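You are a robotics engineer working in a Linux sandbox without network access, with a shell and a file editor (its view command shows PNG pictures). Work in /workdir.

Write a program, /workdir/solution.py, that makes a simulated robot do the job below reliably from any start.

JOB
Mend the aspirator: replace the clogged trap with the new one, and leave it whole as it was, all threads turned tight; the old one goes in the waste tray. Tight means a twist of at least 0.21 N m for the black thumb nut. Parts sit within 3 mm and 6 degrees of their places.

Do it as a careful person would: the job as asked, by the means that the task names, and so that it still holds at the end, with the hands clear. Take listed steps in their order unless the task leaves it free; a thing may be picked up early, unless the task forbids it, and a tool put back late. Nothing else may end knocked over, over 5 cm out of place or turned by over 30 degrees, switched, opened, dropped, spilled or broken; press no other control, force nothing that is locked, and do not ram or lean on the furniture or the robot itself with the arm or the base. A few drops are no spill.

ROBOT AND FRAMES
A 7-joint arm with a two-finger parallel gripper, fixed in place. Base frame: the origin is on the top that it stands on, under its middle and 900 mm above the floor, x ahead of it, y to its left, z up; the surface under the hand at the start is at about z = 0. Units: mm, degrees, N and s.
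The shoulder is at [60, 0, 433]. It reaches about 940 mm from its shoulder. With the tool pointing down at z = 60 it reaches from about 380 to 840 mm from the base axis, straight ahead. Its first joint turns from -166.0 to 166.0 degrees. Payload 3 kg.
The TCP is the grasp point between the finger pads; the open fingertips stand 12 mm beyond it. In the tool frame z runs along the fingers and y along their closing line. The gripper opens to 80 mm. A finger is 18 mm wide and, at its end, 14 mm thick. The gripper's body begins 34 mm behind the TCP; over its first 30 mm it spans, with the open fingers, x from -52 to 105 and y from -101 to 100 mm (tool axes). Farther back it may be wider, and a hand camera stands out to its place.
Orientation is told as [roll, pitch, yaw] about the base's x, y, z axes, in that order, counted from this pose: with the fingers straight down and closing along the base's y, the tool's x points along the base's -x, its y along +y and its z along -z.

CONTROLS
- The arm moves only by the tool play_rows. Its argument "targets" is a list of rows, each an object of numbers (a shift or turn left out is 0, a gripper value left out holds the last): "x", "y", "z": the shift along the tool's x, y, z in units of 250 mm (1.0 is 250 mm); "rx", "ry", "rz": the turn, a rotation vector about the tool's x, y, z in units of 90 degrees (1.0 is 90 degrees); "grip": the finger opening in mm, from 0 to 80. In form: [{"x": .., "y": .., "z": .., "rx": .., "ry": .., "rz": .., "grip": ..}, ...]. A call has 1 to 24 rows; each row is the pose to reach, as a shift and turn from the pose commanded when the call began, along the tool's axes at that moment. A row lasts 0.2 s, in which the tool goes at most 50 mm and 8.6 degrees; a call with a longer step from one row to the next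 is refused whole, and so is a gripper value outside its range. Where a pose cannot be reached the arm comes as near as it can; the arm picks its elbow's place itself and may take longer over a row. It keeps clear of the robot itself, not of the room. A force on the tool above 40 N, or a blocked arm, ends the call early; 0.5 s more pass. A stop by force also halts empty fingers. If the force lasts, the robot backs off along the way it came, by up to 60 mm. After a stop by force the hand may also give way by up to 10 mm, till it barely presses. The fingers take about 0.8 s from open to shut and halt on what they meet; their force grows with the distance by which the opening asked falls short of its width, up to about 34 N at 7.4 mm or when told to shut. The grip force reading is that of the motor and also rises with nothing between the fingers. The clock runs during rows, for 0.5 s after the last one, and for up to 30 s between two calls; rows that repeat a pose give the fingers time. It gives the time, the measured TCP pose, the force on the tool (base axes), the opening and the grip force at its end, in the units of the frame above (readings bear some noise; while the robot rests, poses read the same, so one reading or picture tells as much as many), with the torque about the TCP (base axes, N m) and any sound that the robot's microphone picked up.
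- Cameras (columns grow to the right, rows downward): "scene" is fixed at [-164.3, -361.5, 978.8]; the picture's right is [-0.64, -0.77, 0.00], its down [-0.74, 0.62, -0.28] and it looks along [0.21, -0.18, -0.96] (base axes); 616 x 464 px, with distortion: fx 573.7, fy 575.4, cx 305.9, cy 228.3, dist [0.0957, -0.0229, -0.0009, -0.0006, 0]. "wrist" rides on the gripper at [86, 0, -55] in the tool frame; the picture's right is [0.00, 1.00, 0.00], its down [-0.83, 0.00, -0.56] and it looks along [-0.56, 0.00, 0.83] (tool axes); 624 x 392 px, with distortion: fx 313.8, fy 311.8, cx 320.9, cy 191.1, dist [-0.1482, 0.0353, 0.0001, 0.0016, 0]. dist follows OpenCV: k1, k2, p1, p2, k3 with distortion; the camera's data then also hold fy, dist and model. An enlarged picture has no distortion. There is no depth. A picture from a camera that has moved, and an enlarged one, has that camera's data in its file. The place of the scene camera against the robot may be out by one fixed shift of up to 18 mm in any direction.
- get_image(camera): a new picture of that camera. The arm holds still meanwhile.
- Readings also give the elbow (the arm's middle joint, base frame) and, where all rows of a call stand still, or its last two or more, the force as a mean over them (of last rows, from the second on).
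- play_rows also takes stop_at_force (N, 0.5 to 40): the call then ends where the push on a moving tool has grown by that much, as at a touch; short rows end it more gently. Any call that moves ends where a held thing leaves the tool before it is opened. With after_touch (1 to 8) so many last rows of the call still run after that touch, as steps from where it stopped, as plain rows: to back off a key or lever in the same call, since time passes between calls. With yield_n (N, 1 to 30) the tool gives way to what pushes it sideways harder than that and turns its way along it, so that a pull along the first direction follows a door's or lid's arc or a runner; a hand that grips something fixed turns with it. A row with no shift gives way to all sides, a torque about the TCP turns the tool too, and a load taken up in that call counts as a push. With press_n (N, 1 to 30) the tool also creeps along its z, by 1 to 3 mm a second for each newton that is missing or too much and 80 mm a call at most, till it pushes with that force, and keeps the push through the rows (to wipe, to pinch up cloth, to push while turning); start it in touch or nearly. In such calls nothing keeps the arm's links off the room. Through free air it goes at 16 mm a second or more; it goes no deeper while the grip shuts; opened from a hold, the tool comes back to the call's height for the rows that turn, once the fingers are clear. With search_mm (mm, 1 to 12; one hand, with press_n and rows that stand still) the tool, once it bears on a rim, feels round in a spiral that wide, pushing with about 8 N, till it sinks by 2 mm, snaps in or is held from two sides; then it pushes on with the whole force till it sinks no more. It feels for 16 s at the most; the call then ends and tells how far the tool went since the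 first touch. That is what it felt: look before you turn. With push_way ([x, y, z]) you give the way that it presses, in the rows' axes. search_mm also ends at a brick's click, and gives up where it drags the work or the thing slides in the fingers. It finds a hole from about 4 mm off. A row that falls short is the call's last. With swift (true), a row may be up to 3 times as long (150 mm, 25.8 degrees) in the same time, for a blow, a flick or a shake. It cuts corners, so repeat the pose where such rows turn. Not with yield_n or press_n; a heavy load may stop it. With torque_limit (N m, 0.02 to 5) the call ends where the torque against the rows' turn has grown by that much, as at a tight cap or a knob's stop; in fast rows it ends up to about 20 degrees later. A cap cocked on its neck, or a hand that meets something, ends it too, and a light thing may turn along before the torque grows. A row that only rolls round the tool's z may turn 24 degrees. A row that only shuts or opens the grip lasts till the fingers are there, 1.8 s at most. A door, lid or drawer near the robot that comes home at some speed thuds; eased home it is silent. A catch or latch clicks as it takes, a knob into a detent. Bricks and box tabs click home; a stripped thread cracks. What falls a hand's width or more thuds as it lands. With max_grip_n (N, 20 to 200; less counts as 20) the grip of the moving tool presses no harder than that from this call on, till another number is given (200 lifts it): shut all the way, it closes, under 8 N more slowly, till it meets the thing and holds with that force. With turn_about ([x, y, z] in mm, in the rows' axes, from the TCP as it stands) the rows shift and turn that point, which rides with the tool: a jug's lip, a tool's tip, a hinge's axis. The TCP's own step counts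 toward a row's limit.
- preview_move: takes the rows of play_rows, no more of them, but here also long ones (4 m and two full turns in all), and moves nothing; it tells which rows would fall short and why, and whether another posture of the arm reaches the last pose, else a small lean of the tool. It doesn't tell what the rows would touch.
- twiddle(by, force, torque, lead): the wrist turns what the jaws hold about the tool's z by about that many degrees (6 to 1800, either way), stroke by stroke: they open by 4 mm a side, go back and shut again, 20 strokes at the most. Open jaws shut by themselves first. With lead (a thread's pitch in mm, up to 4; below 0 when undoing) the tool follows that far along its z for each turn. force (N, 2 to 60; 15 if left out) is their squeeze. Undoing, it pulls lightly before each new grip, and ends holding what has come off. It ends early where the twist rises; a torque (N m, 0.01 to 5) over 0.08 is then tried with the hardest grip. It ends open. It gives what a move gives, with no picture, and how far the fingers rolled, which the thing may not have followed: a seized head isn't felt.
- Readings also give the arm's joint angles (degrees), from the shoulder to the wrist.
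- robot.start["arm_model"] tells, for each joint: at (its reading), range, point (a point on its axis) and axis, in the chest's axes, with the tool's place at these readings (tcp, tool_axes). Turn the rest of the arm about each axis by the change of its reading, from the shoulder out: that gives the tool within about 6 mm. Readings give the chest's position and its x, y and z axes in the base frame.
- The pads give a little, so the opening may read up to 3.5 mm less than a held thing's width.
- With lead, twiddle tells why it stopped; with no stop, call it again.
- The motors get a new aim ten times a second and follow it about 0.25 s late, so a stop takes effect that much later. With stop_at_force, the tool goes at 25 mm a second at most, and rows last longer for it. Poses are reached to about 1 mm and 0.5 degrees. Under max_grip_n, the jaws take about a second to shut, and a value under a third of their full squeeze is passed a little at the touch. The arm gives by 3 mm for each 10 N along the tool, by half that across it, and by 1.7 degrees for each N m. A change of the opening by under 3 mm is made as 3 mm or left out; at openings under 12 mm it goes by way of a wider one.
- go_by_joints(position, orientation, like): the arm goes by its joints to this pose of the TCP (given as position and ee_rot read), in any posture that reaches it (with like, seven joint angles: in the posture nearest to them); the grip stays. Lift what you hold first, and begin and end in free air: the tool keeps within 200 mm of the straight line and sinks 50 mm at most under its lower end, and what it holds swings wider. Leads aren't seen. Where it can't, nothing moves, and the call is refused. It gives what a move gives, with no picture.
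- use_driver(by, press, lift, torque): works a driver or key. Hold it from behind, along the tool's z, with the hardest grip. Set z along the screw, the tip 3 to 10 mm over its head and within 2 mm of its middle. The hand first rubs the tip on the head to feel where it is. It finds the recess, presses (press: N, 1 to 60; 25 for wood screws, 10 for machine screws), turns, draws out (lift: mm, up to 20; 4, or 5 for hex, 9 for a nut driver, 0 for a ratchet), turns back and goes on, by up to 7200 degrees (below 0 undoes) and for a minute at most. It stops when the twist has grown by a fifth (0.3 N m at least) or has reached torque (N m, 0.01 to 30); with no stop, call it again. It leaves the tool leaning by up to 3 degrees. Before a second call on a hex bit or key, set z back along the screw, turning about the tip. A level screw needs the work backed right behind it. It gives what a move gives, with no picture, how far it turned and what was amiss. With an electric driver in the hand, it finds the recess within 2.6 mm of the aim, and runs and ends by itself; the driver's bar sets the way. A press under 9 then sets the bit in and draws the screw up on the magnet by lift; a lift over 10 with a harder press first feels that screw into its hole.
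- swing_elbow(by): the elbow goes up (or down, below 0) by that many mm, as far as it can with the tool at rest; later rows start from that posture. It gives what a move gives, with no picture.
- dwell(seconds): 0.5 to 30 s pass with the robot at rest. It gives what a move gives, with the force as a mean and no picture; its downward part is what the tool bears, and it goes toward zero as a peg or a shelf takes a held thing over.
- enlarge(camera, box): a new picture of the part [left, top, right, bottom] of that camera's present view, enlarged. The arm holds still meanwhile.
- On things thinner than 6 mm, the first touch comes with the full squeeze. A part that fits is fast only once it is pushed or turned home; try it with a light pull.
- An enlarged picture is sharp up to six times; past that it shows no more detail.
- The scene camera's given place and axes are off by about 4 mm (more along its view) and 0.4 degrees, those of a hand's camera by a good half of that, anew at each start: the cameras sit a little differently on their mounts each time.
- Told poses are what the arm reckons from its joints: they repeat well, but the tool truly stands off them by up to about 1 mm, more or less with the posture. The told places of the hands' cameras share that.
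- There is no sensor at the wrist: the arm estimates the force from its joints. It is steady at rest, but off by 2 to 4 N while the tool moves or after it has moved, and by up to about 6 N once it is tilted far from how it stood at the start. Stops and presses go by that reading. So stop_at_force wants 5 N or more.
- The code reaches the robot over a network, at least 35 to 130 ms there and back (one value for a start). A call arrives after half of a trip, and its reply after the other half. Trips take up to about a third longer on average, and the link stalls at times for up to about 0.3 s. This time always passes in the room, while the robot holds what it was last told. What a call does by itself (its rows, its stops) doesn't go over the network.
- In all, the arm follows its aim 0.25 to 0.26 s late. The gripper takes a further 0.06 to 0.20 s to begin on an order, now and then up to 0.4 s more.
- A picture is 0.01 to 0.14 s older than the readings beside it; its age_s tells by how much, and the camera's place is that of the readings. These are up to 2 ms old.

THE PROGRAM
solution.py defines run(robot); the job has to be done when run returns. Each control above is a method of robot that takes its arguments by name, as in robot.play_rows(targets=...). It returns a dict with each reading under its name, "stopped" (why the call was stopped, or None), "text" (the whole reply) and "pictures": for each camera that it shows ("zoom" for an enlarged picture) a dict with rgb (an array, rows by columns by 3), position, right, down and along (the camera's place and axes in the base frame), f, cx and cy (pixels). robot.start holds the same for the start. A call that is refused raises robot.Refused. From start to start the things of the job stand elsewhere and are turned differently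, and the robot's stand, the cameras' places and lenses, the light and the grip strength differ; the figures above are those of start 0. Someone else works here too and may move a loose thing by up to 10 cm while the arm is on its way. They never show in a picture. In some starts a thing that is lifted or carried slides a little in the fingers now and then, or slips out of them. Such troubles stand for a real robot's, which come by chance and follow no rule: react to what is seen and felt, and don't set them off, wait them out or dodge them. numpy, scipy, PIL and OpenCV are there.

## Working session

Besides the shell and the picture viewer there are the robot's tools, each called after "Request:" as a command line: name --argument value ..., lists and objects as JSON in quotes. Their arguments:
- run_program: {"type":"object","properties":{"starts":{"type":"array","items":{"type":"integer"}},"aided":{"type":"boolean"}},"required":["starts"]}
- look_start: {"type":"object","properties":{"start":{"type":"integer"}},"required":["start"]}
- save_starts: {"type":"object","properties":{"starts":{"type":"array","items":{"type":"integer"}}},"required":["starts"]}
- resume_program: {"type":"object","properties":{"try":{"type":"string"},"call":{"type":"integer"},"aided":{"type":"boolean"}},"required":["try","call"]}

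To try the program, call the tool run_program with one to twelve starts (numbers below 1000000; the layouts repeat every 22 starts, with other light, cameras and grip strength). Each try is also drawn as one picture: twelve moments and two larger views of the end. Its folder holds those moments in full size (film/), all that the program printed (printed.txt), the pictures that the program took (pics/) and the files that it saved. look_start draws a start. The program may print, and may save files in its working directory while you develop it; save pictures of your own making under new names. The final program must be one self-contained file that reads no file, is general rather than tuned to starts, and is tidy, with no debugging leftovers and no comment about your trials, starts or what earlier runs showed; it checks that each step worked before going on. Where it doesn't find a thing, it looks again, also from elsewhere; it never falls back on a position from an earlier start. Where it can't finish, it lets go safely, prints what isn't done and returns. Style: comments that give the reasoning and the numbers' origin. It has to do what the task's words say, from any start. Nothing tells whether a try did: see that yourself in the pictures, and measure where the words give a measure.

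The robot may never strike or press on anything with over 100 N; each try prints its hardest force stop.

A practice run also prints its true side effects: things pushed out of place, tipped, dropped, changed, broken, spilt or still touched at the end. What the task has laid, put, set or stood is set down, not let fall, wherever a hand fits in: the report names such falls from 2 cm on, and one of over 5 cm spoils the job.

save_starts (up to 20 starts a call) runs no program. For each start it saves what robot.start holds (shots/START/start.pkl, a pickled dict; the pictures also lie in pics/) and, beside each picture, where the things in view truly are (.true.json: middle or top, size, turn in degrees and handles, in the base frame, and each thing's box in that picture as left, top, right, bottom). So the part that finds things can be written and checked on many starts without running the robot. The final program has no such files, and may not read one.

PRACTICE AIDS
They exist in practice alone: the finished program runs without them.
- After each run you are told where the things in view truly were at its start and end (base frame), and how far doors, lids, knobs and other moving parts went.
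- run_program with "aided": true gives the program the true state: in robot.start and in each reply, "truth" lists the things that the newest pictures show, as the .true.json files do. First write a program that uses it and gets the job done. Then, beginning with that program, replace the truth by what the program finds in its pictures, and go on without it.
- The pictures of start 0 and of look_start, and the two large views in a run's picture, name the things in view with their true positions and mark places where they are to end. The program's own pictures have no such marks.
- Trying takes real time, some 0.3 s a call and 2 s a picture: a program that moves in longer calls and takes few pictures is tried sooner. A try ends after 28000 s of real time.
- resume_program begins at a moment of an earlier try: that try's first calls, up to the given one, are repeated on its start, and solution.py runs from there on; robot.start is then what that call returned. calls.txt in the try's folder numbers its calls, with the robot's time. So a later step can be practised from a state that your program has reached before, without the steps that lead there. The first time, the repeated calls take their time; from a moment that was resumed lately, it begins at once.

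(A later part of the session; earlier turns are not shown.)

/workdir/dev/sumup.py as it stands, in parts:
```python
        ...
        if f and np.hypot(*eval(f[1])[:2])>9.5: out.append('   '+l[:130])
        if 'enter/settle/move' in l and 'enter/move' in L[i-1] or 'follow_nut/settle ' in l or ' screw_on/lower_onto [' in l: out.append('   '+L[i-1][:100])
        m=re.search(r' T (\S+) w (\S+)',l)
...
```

```bash
cd /workdir && grep -n "" runs/025_start69/trace.txt | awk -F'[: ]' '{print}' | grep -E "fit [0-9]+ " | tail -62 | head -36 | cut -c1-175; echo; awk '$1>790 && $1<930' runs/025_start69/trace.txt | grep -v "enter/settle" | cut -c1-150 | sed 's/screw_on\/lower_onto/~/'
```

```text
412:  fit 75 fit_in/lower_onto/measure_hold DOME q 0.76 board [-0.7, -0.22, 136.58] d [-0.27, 0.14, 0.64] tilt 0.1 hand [-0.3, 0.12, 21.02]
420:  fit 76 fit_in/see_in_stack DOME q 0.84 board [-1.11, -0.05, 103.13] d [-1.11, -0.05, -0.87] tilt 0.0 hand [-1.26, 0.7, 95.67]
426:  fit 77 take/locate/see BAR q 0.91 board [-179.43, -59.63, 8.27] d [0.37, 0.17, 0.27] tilt 0.0 hand [0.52, -1.5, 89.22]
432:  fit 78 take/see BAR q 0.93 board [-179.81, -59.69, 8.06] d [-0.38, -0.06, -0.22] tilt 0.0 hand [-0.59, -0.21, 28.64]
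439:  fit 79 fit_in/lower_onto/measure_hold BAR q 0.86 board [-179.05, -60.09, 27.71] d [-0.01, -0.07, -0.04] tilt 0.1 hand [0.26, -0.07, 13.59]
440:  fit 79 fit_in/lower_onto/measure_hold BAR q 0.85 board [-178.76, -60.11, 27.86] d [0.28, -0.05, -0.19] tilt 0.0 hand [0.56, -0.05, 13.44]
444:  fit 80 fit_in/lower_onto/measure_hold BAR q 0.78 board [-0.34, -0.79, 167.95] d [0.17, -0.03, -0.24] tilt 0.6 hand [0.43, -0.1, 13.35]
445:  fit 80 fit_in/lower_onto/measure_hold BAR q 0.83 board [-1.74, -0.81, 166.01] d [-1.25, -0.0, 1.69] tilt 0.9 hand [-0.99, -0.07, 15.28]
457:  fit 81 fit_in/see_in_stack BAR q 0.67 board [-1.27, 0.3, 131.77] d [-1.27, 0.3, -0.23] tilt 0.0 hand [-0.82, -0.93, 88.23]
465:  fit 82 take/locate/see NUT q 0.74 board [-139.56, -10.75, 8.06] d [0.5, 0.13, 0.06] tilt 0.0 hand [-0.89, 0.74, 89.94]
470:  fit 83 take/see NUT q 0.71 board [-139.48, -10.76, 8.27] d [0.08, -0.01, 0.21] tilt 0.0 hand [-0.26, -0.26, 33.83]
476:  fit 84 screw_on/lower_onto/measure_hold NUT q 0.81 board [-139.54, -10.98, 29.15] d [-0.0, 0.14, -0.59] tilt 0.2 hand [-0.05, 0.14, 14.45]
477:  fit 84 screw_on/lower_onto/measure_hold NUT q 0.82 board [-139.27, -11.07, 28.97] d [-0.27, 0.1, -0.4] tilt 0.1 hand [-0.33, 0.1, 14.63]
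482:  fit 85 screw_on/lower_onto/measure_hold NUT q 0.74 board [-54.77, -0.07, 166.67] d [0.0, -0.29, 0.38] tilt 0.2 hand [-0.05, -0.15, 14.83]
483:  fit 85 screw_on/lower_onto/measure_hold NUT q 0.77 board [-54.52, -0.18, 166.52] d [-0.26, -0.36, 0.53] tilt 0.2 hand [-0.31, -0.22, 14.98]
491:  fit 86 screw_on/follow_nut/see_in_stack NUT q 0.75 board [-53.91, 0.08, 147.51] d [0.09, 0.08, -0.28] tilt 0.0 hand [-0.05, 0.37, 16.29]
495:  fit 87 screw_on/follow_nut/see_in_stack NUT q 0.81 board [-53.82, -0.0, 146.53] d [0.18, -0.0, -0.08] tilt 0.0 hand [0.15, 0.03, 15.87]
499:  fit 88 screw_on/follow_nut/see_in_stack NUT q 0.76 board [-53.76, -0.17, 145.71] d [0.24, -0.17, 0.09] tilt 0.0 hand [-0.42, -0.21, 15.49]
503:  fit 89 screw_on/follow_nut/see_in_stack NUT q 0.75 board [-53.88, -0.16, 144.88] d [0.12, -0.16, 0.08] tilt 0.0 hand [0.2, -0.04, 15.32]
507:  fit 90 screw_on/follow_nut/see_in_stack NUT q 0.74 board [-53.6, -0.16, 143.77] d [0.4, -0.16, -0.2] tilt 0.0 hand [-0.15, -0.34, 16.23]
511:  fit 91 screw_on/follow_nut/see_in_stack NUT q 0.72 board [-53.75, -0.12, 143.09] d [0.25, -0.12, 0.23] tilt 0.0 hand [-0.38, 0.15, 15.71]
515:  fit 92 screw_on/follow_nut/see_in_stack NUT q 0.76 board [-53.94, 0.03, 142.3] d [0.06, 0.03, 0.12] tilt 0.0 hand [0.13, 0.15, 15.1]
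519:  fit 93 screw_on/follow_nut/see_in_stack NUT q 0.76 board [-53.62, 0.09, 141.05] d [0.38, 0.09, -0.36] tilt 0.0 hand [-0.02, -0.56, 15.75]
524:  fit 94 take/locate/see NUT q 0.81 board [129.49, -79.54, 7.89] d [-0.32, 0.35, -0.11] tilt 0.0 hand [0.72, -0.01, 90.01]
528:  fit 95 take/see NUT q 0.81 board [129.64, -79.54, 8.13] d [0.15, -0.0, 0.23] tilt 0.0 hand [-0.13, -0.11, 33.27]
535:  fit 96 screw_on/lower_onto/measure_hold NUT q 0.71 board [129.54, -79.36, 28.64] d [-0.0, -0.35, -0.55] tilt 0.0 hand [0.22, -0.35, 14.56]
536:  fit 96 screw_on/lower_onto/measure_hold NUT q 0.74 board [130.42, -79.53, 28.08] d [-0.9, -0.37, 0.01] tilt 0.1 hand [-0.67, -0.37, 15.12]
540:  fit 97 screw_on/lower_onto/measure_hold NUT q 0.67 board [54.34, 0.86, 167.8] d [-0.0, 0.52, -0.26] tilt 0.1 hand [0.22, 0.18, 14.3]
541:  fit 97 screw_on/lower_onto/measure_hold NUT q 0.70 board [55.21, 0.69, 167.26] d [-0.88, 0.48, 0.28] tilt 0.3 hand [-0.66, 0.13, 14.84]
591:  fit 98 screw_on/lower_onto/measure_hold NUT q 0.68 board [54.61, -0.25, 176.15] d [-0.0, -0.19, 4.06] tilt 0.2 hand [0.22, -0.01, 18.35]
592:  fit 98 screw_on/lower_onto/measure_hold NUT q 0.68 board [55.49, -0.39, 175.75] d [-0.9, -0.19, 4.45] tilt 1.6 hand [-0.67, -0.02, 18.75]
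594:  fit 99 screw_on/lower_onto/measure_hold NUT q 0.71 board [54.22, 0.31, 166.88] d [0.0, -0.17, 0.07] tilt 0.2 hand [0.22, -0.18, 18.42]
595:  fit 99 screw_on/lower_onto/measure_hold NUT q 0.72 board [54.94, 0.19, 166.54] d [-0.73, -0.16, 0.41] tilt 1.4 hand [-0.51, -0.18, 18.76]
639:  fit 100 screw_on/follow_nut/see_in_stack NUT q 0.22 board [55.16, -0.05, 151.58] d [1.16, -0.05, 3.79] tilt 0.0 hand [5.92, -0.31, 16.06]
640:  fit 101 screw_on/follow_nut/see_in_stack NUT q 0.81 board [61.73, -0.35, 147.6] d [7.73, -0.35, -0.7] tilt 0.4 hand [-0.64, 0.42, 19.99]
644:  fit 102 screw_on/follow_nut/see_in_stack NUT q 0.22 board [55.26, 1.41, 150.32] d [1.26, 1.41, 3.63] tilt 0.0 hand [6.97, 0.98, 12.01]

791.6 take/go/travel/move [129.7, -79.5, 41.4] [-0.1, 0.0, -133.7] F [-1.5, 0.7, -0.1] T -0.01 w 46.1 q [-6, 154] 65   
792.4 take/settle/move [129.7, -79.5, 41.6] [-0.1, 0.0, -133.7] F [-1.5, 0.5, -0.2] T -0.01 w 46.1 q [-6, 154] 65   
794.4 take/settle [129.5, -79.4, 41.4] [-0.1, 0.0, -133.7] F [-0.8, 1.0, -0.6] T -0.07 w 46.1 q [-6, 154] 65   
796.1 take/move [129.9, -79.6, 22.2] [-0.1, 0.0, -133.7] F [0.1, -0.5, -0.4] T 0.05 w 46.1 q [-6, 152] 66   
796.8 take/settle/move [130.2, -79.6, 22.2] [-0.1, 0.0, -133.7] F [0.0, -0.6, -0.5] T 0.05 w 46.1 q [-6, 152] 66   
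798.8 take/settle [130.0, -79.9, 22.1] [-0.1, 0.0, -133.7] F [-1.4, -0.3, -0.7] T -0.1 w 46.1 q [-6, 152] 66   
800.8 take/settle [129.7, -79.5, 23.0] [-0.1, 0.0, -133.7] F [-0.9, -1.2, 0.8] T -0.04 w 46.1 q [-6, 152] 66   
802.4 take/close_on/grip [129.7, -79.5, 23.0] [-0.1, 0.0, -133.7] F [-0.8, -0.8, 0.6] T -0.03 w 27.3 q [-6, 152] 66   
804.0 take/rise/move [129.8, -79.1, 43.2] [0.0, 0.0, -133.7] F [-1.3, -2.0, -0.1] T -0.23 w 27.3 q [-6, 154] 65   
805.6 ~/go/travel/rise/move [130.1, -78.9, 194.0] [0.0, 0.0, -133.7] F [0.5, -1.8, 1.2] T -0.11 w 27.3 q [17, 165] 45   
806.7 ~/go/travel/move [54.1, 1.1, 194.3] [-0.1, -0.2, -132.4] F [-0.5, -0.2, -0.9] T -0.07 w 27.3 q [12, 151] 38   
807.8 ~/go/travel/move [54.5, 0.7, 182.1] [-0.1, -0.1, -132.4] F [0.3, 0.6, 0.7] T -0.01 w 27.3 q [11, 151] 38   
814.0 ~/enter/move [54.2, 0.0, 166.7] [0.0, -0.1, -132.4] F [-0.2, -0.6, 2.9] T -0.08 w 27.0 q [10, 150] 39  stopped in row 3: the f
818.3 ~/enter/move [53.9, -0.4, 166.6] [-0.1, -0.1, -132.4] F [-0.8, -2.0, 0.1] T -0.01 w 27.0 q [10, 150] 38  stopped in row 5: the
822.6 ~/enter/move [54.1, 0.3, 166.8] [-0.1, -0.2, -132.5] F [-0.5, -1.2, 1.1] T -0.01 w 27.0 q [11, 150] 38  stopped in row 5: the 
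830.5 ~/enter/move [53.3, -0.4, 170.8] [0.0, 0.2, -132.5] F [-0.8, -2.2, 1.1] T -0.07 w 27.0 q [11, 151] 37  stopped in row 3: the f
838.6 ~/enter/move [54.6, -0.2, 166.8] [0.0, -0.3, -132.6] F [1.3, -0.8, 1.5] T 0.0 w 27.0 q [12, 150] 37  stopped in row 5: the for
847.4 ~/enter/move [54.1, 0.2, 166.6] [-0.1, 0.2, -132.5] F [-5.1, -2.3, 3.1] T -0.11 w 27.0 q [12, 151] 36  stopped in row 4: the f
856.0 ~/enter/move [53.3, -0.7, 170.9] [0.2, -0.1, -132.7] F [-1.2, -1.4, 3.7] T -0.01 w 27.0 q [13, 150] 36  stopped in row 3: the 
860.0 ~/enter/move [54.7, -0.4, 166.7] [0.2, -0.1, -132.7] F [-0.3, -0.5, 2.3] T -0.03 w 27.0 q [12, 150] 36  stopped in row 3: the 
868.7 ~/enter/move [54.1, 0.2, 166.6] [-0.2, -0.3, -132.4] F [-2.2, -2.2, 0.4] T -0.05 w 27.0 q [13, 150] 35  stopped in row 4: the 
877.4 ~/enter/move [55.3, -2.3, 171.7] [0.2, -0.1, -132.7] F [-1.6, -1.2, 1.4] T -0.04 w 27.0 q [14, 151] 35  stopped in row 3: the 
883.9 ~ [55.2, -0.4, 166.8] [-0.1, -0.2, -132.9] F [0.0, -0.5, 2.1] T -0.04 w 27.0 q [14, 150] 34  stopped in row 3: it sank and bea
884.9 back_off/rise/move [54.8, -0.2, 194.5] [-0.1, -0.2, -132.9] F [-1.7, -1.5, 0.0] T -0.16 w 27.0 q [17, 151] 32   
886.0 ~/go/travel/move [54.4, 0.5, 185.3] [-0.1, -0.2, -132.9] F [-0.3, 0.2, 1.4] T -0.01 w 27.0 q [17, 151] 32   
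890.5 ~/enter/move [54.2, 0.1, 171.6] [-0.1, -0.2, -132.5] F [0.1, 0.3, 1.5] T -0.07 w 27.0 q [15, 150] 33  stopped in row 5: the fo
894.6 ~/enter/move [53.7, 0.0, 171.5] [-0.1, -0.2, -132.5] F [-2.1, -0.7, 0.4] T -0.03 w 27.0 q [16, 150] 32  stopped in row 4: the 
903.6 ~/enter/move [54.6, 1.1, 171.7] [0.3, 0.2, -132.5] F [-1.5, -1.0, 2.1] T -0.01 w 27.0 q [15, 151] 32  stopped in row 5: the fo
909.7 ~/enter/move [53.1, 0.3, 171.6] [-0.4, 0.1, -132.5] F [-0.6, -1.2, 0.6] T -0.04 w 27.0 q [17, 150] 31  stopped in row 4: the f
915.9 ~/enter/move [54.8, -0.7, 171.4] [-0.1, -0.2, -132.9] F [-0.9, -1.2, 0.9] T -0.08 w 27.0 q [17, 150] 31  stopped in row 5: the
920.2 ~/enter/move [54.0, 1.5, 171.4] [-0.1, -0.2, -133.0] F [0.1, -0.1, 0.2] T -0.08 w 27.0 q [17, 150] 31  stopped in row 5: the f
924.4 ~/enter/move [52.9, -0.5, 171.2] [-0.1, -0.2, -133.0] F [-0.2, -1.3, 0.8] T -0.06 w 27.0 q [17, 150] 31  stopped in row 5: the
```

```bash
cd /workdir && grep -E "fit [0-9]+ .* BAR " runs/025_start77/trace.txt | cut -c1-175; echo; awk '$1>600 && $1<725' runs/025_start77/trace.txt | grep -v "enter/settle" | cut -c1-150 | sed 's/fit_in\/lower_onto/~/'; tail -1 runs/025_start77/trace.txt
```

```text
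  fit 41 take/locate/see_in_stack BAR q 0.66 board [-0.79, -0.03, 131.67] d [-0.79, -0.03, -3.83] tilt 0.0 hand [-0.17, 0.3, 88.43]
  fit 42 park/measure_hold BAR q 0.79 board [0.59, -0.05, 160.06] d [-0.0, -0.08, 0.24] tilt 0.1 hand [0.02, -0.08, 14.74]
  fit 42 park/measure_hold BAR q 0.80 board [0.02, -0.21, 159.3] d [-0.58, 0.09, 1.0] tilt 0.6 hand [-0.56, 0.09, 15.5]
  fit 44 park/set_down/measure_hold BAR q 0.84 board [-179.53, -80.34, 34.25] d [0.11, 0.22, 1.72] tilt 0.4 hand [0.13, 0.14, 16.45]
  fit 44 park/set_down/measure_hold BAR q 0.84 board [-179.03, -80.32, 34.09] d [0.61, 0.19, 1.87] tilt 0.3 hand [0.63, 0.12, 16.61]
  fit 47 park/glance BAR q 0.80 board [-178.87, -79.95, 8.0] d [0.87, -0.22, 0.0] tilt 0.0 hand [-28.37, 139.94, 191.76]
  fit 51 park/glance BAR q 0.74 board [-180.49, -80.2, 8.0] d [-0.76, -0.46, 0.0] tilt 0.0 hand [81.65, 2.82, 198.06]
  fit 73 take/locate/see BAR q 0.94 board [-179.14, -79.99, 8.61] d [0.6, -0.25, 0.61] tilt 0.0 hand [0.95, -0.0, 88.59]
  fit 74 take/see BAR q 0.89 board [-179.2, -79.8, 8.35] d [-0.06, 0.19, -0.25] tilt 0.0 hand [0.08, -0.2, 27.85]
  fit 75 fit_in/lower_onto/measure_hold BAR q 0.78 board [-179.54, -80.2, 28.89] d [0.04, 0.14, -0.18] tilt 0.4 hand [-0.38, 0.14, 13.51]
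  fit 75 fit_in/lower_onto/measure_hold BAR q 0.86 board [-180.8, -80.21, 28.6] d [-1.22, 0.15, 0.1] tilt 0.5 hand [-1.63, 0.15, 13.79]
  fit 76 fit_in/lower_onto/measure_hold BAR q 0.72 board [0.75, 0.69, 166.99] d [0.14, -0.21, -0.4] tilt 0.5 hand [-0.23, -0.06, 13.11]
  fit 76 fit_in/lower_onto/measure_hold BAR q 0.77 board [-1.14, 0.81, 164.86] d [-1.74, -0.35, 1.73] tilt 1.1 hand [-2.12, -0.2, 15.24]
  fit 77 fit_in/lower_onto/measure_hold BAR q 0.73 board [0.76, -0.48, 180.44] d [-0.01, 0.1, -0.25] tilt 0.1 hand [-0.25, 0.04, 12.86]
  fit 77 fit_in/lower_onto/measure_hold BAR q 0.81 board [-1.27, -0.57, 178.7] d [-2.03, 0.18, 1.51] tilt 1.2 hand [-2.27, 0.12, 14.62]
  fit 78 fit_in/lower_onto/measure_hold BAR q 0.81 board [0.35, -0.49, 166.87] d [0.04, -0.09, 0.68] tilt 0.0 hand [-0.21, -0.05, 13.54]
  fit 78 fit_in/lower_onto/measure_hold BAR q 0.84 board [-0.85, -0.36, 165.64] d [-1.15, -0.22, 1.92] tilt 0.9 hand [-1.4, -0.19, 14.78]
  fit 79 fit_in/see_in_stack BAR q 0.66 board [-1.14, -0.2, 131.41] d [-1.14, -0.2, -0.59] tilt 0.0 hand [-0.49, 0.04, 88.3]

601.6 take/settle [-179.3, -80.0, 36.2] [-0.1, 0.0, -57.6] F [0.4, -1.5, -0.7] T 0.2 w 41.1 q [8, 95] -70   
603.2 take/move [-179.6, -80.3, 21.8] [-0.1, 0.0, -57.6] F [0.3, -1.5, 0.4] T 0.37 w 41.1 q [7, 93] -70   
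604.0 take/settle/move [-179.5, -80.1, 22.0] [-0.1, 0.0, -57.6] F [0.4, -1.5, 0.4] T 0.35 w 41.1 q [7, 93] -70   
606.0 take/settle [-178.9, -80.3, 21.7] [-0.1, 0.0, -57.6] F [0.3, -1.0, -1.4] T 0.25 w 41.1 q [7, 93] -70   
607.9 take/settle [-179.6, -80.4, 21.9] [-0.1, 0.0, -57.6] F [0.1, -1.1, -1.7] T 0.19 w 41.1 q [7, 93] -70   
609.9 take/settle [-179.2, -79.4, 22.0] [-0.1, 0.0, -57.6] F [-0.7, -0.9, -0.6] T 0.14 w 41.1 q [7, 93] -70   
610.7 take/settle/move [-179.1, -79.4, 21.9] [-0.1, 0.0, -57.6] F [-0.7, -1.0, -0.5] T 0.16 w 41.1 q [7, 93] -70   
611.9 take/close_on/grip [-178.8, -80.0, 22.3] [0.4, 0.2, -57.6] F [-0.3, -1.2, 0.2] T 0.22 w 23.4 q [7, 93] -70   
613.4 take/rise/move [-179.2, -80.0, 42.4] [0.4, 0.2, -57.6] F [-0.1, -1.5, -2.5] T 0.36 w 23.4 q [8, 95] -70   
615.4 ~/go/travel/rise/move [-178.4, -79.4, 192.4] [0.3, -0.1, -57.6] F [0.9, -1.7, -1.4] T 0.35 w 23.4 q [11, 103] -73   
617.1 ~/go/travel/move [1.6, 1.0, 192.0] [0.3, -0.2, -57.6] F [0.2, -1.4, -1.4] T 0.2 w 23.4 q [10, 139] -85   
618.3 ~/go/travel/move [1.0, 0.7, 180.1] [0.3, -0.2, -57.6] F [0.5, -1.0, -1.2] T 0.09 w 23.4 q [11, 139] -86   
624.6 ~/wiggle_down/enter/move [0.6, 0.0, 166.9] [0.1, -0.4, -57.7] F [-0.3, -0.4, -2.1] T 0.33 w 23.4 q [10, 139] -85  stopped in row
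630.6 ~/wiggle_down/enter/move [0.9, 0.4, 166.6] [0.1, -0.5, -57.2] F [0.7, -0.1, -0.7] T 0.28 w 23.4 q [10, 139] -85  stopped in row 
636.5 ~/wiggle_down/enter/move [0.6, 0.2, 166.9] [-0.4, -0.6, -57.7] F [0.2, 0.6, 0.6] T 0.38 w 23.4 q [9, 139] -84  stopped in row 3:
642.4 ~/wiggle_down/enter/move [0.7, -0.8, 166.6] [0.1, -0.5, -57.7] F [0.2, -1.1, -1.6] T 0.32 w 23.4 q [9, 139] -84  stopped in row 
648.4 ~/wiggle_down/enter/move [0.8, 0.7, 166.8] [0.1, -0.4, -57.2] F [0.4, -0.8, 1.1] T 0.14 w 23.4 q [9, 139] -84  stopped in row 3:
652.5 ~/wiggle_down/enter/move [-0.9, -0.2, 167.2] [0.1, -0.5, -57.2] F [1.5, -0.9, -1.5] T 0.18 w 23.4 q [9, 138] -84  stopped in row
661.0 ~/wiggle_down/enter/move [1.0, -0.1, 156.4] [0.1, -0.5, -57.2] F [0.6, -0.8, -0.6] T 0.45 w 23.4 q [8, 138] -83   
665.2 ~/wiggle_down [0.8, 0.3, 155.0] [0.0, -0.5, -57.7] F [0.2, 2.9, 4.9] T 0.41 w 23.4 q [8, 138] -83   
669.4 ~/wiggle_down [0.8, -0.3, 154.9] [0.0, -0.7, -57.3] F [0.2, 3.9, 9.0] T 0.15 w 23.4 q [8, 138] -83   
670.6 ~/move [0.9, -0.4, 154.5] [0.0, -0.7, -57.3] F [0.6, 0.9, 0.3] T 0.3 w 23.4 q [8, 138] -83  stopped in row 4: the force on the t
671.6 back_off/rise/move [1.1, -0.4, 193.3] [0.0, -0.6, -57.3] F [0.7, 0.2, -2.6] T 0.32 w 23.4 q [9, 139] -84   
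673.1 ~/go/travel/move [0.7, -0.5, 180.4] [0.0, -0.7, -57.3] F [1.1, -0.3, -1.8] T 0.38 w 23.4 q [8, 139] -83   
682.2 ~/wiggle_down/enter/move [0.8, -0.0, 165.9] [0.0, -0.7, -57.3] F [-0.1, -1.0, -1.2] T 0.17 w 23.4 q [7, 139] -82  stopped in row
691.1 ~/wiggle_down/enter/move [0.9, 0.4, 166.1] [0.0, -0.6, -57.3] F [0.1, -0.3, -1.4] T 0.27 w 23.4 q [7, 139] -82  stopped in row 4
695.2 ~/wiggle_down/enter/move [-0.5, 0.6, 167.0] [0.0, -0.7, -57.3] F [0.3, 0.1, 1.1] T 0.32 w 23.4 q [7, 139] -82  stopped in row 4:
701.7 ~/wiggle_down/enter/move [0.9, -0.5, 156.7] [-0.1, -0.8, -57.5] F [-0.1, -0.9, -1.5] T 0.24 w 23.4 q [6, 139] -81   
706.1 ~/wiggle_down [0.9, 0.2, 153.9] [-0.1, -0.5, -57.9] F [1.2, 0.2, -2.7] T 0.53 w 23.4 q [6, 138] -81   
710.2 ~/wiggle_down [0.8, -0.4, 151.8] [-0.4, -0.7, -57.5] F [0.1, 0.3, -1.1] T 0.36 w 23.4 q [5, 138] -80   
712.2 ~/move [0.9, -0.1, 144.8] [-0.2, -0.6, -57.5] F [-0.1, -1.9, 0.6] T 0.5 w 23.4 q [5, 138] -80  stopped in row 6: the force on th
713.2 fit_in/let_go/grip [0.9, -0.1, 144.7] [-0.2, -0.6, -57.4] F [0.4, -2.0, -0.2] T 0.52 w 41.3 q [5, 138] -80   
715.0 fit_in/let_go/rise/move [0.4, -0.5, 219.7] [-0.2, -0.7, -57.5] F [0.0, -0.4, -0.4] T 0.27 w 41.3 q [7, 140] -81   
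719.8 take/locate/go/travel/move [-135.6, -17.1, 193.7] [0.1, 0.2, 86.2] F [-0.5, -0.4, -0.2] T 0.38 w 46.3 q [29, 111] -97   
720.8 take/locate/go/travel/move [-150.5, -18.8, 191.5] [0.2, 0.2, 102.2] F [-0.4, -1.3, -0.1] T 0.4 w 46.3 q [31, 107] -98   
722.1 take/locate/go/travel/raise_elbow [-150.7, -18.7, 191.0] [0.1, 0.2, 102.0] F [0.3, -1.0, -1.2] T 0.22 w 46.3 q [9, 108] -77   
mount [-0.09, 0.83, -2.62, 0.01, -0.05, 0.04] board [197.44, -470.1, 0.0] 122.35532500076077
```

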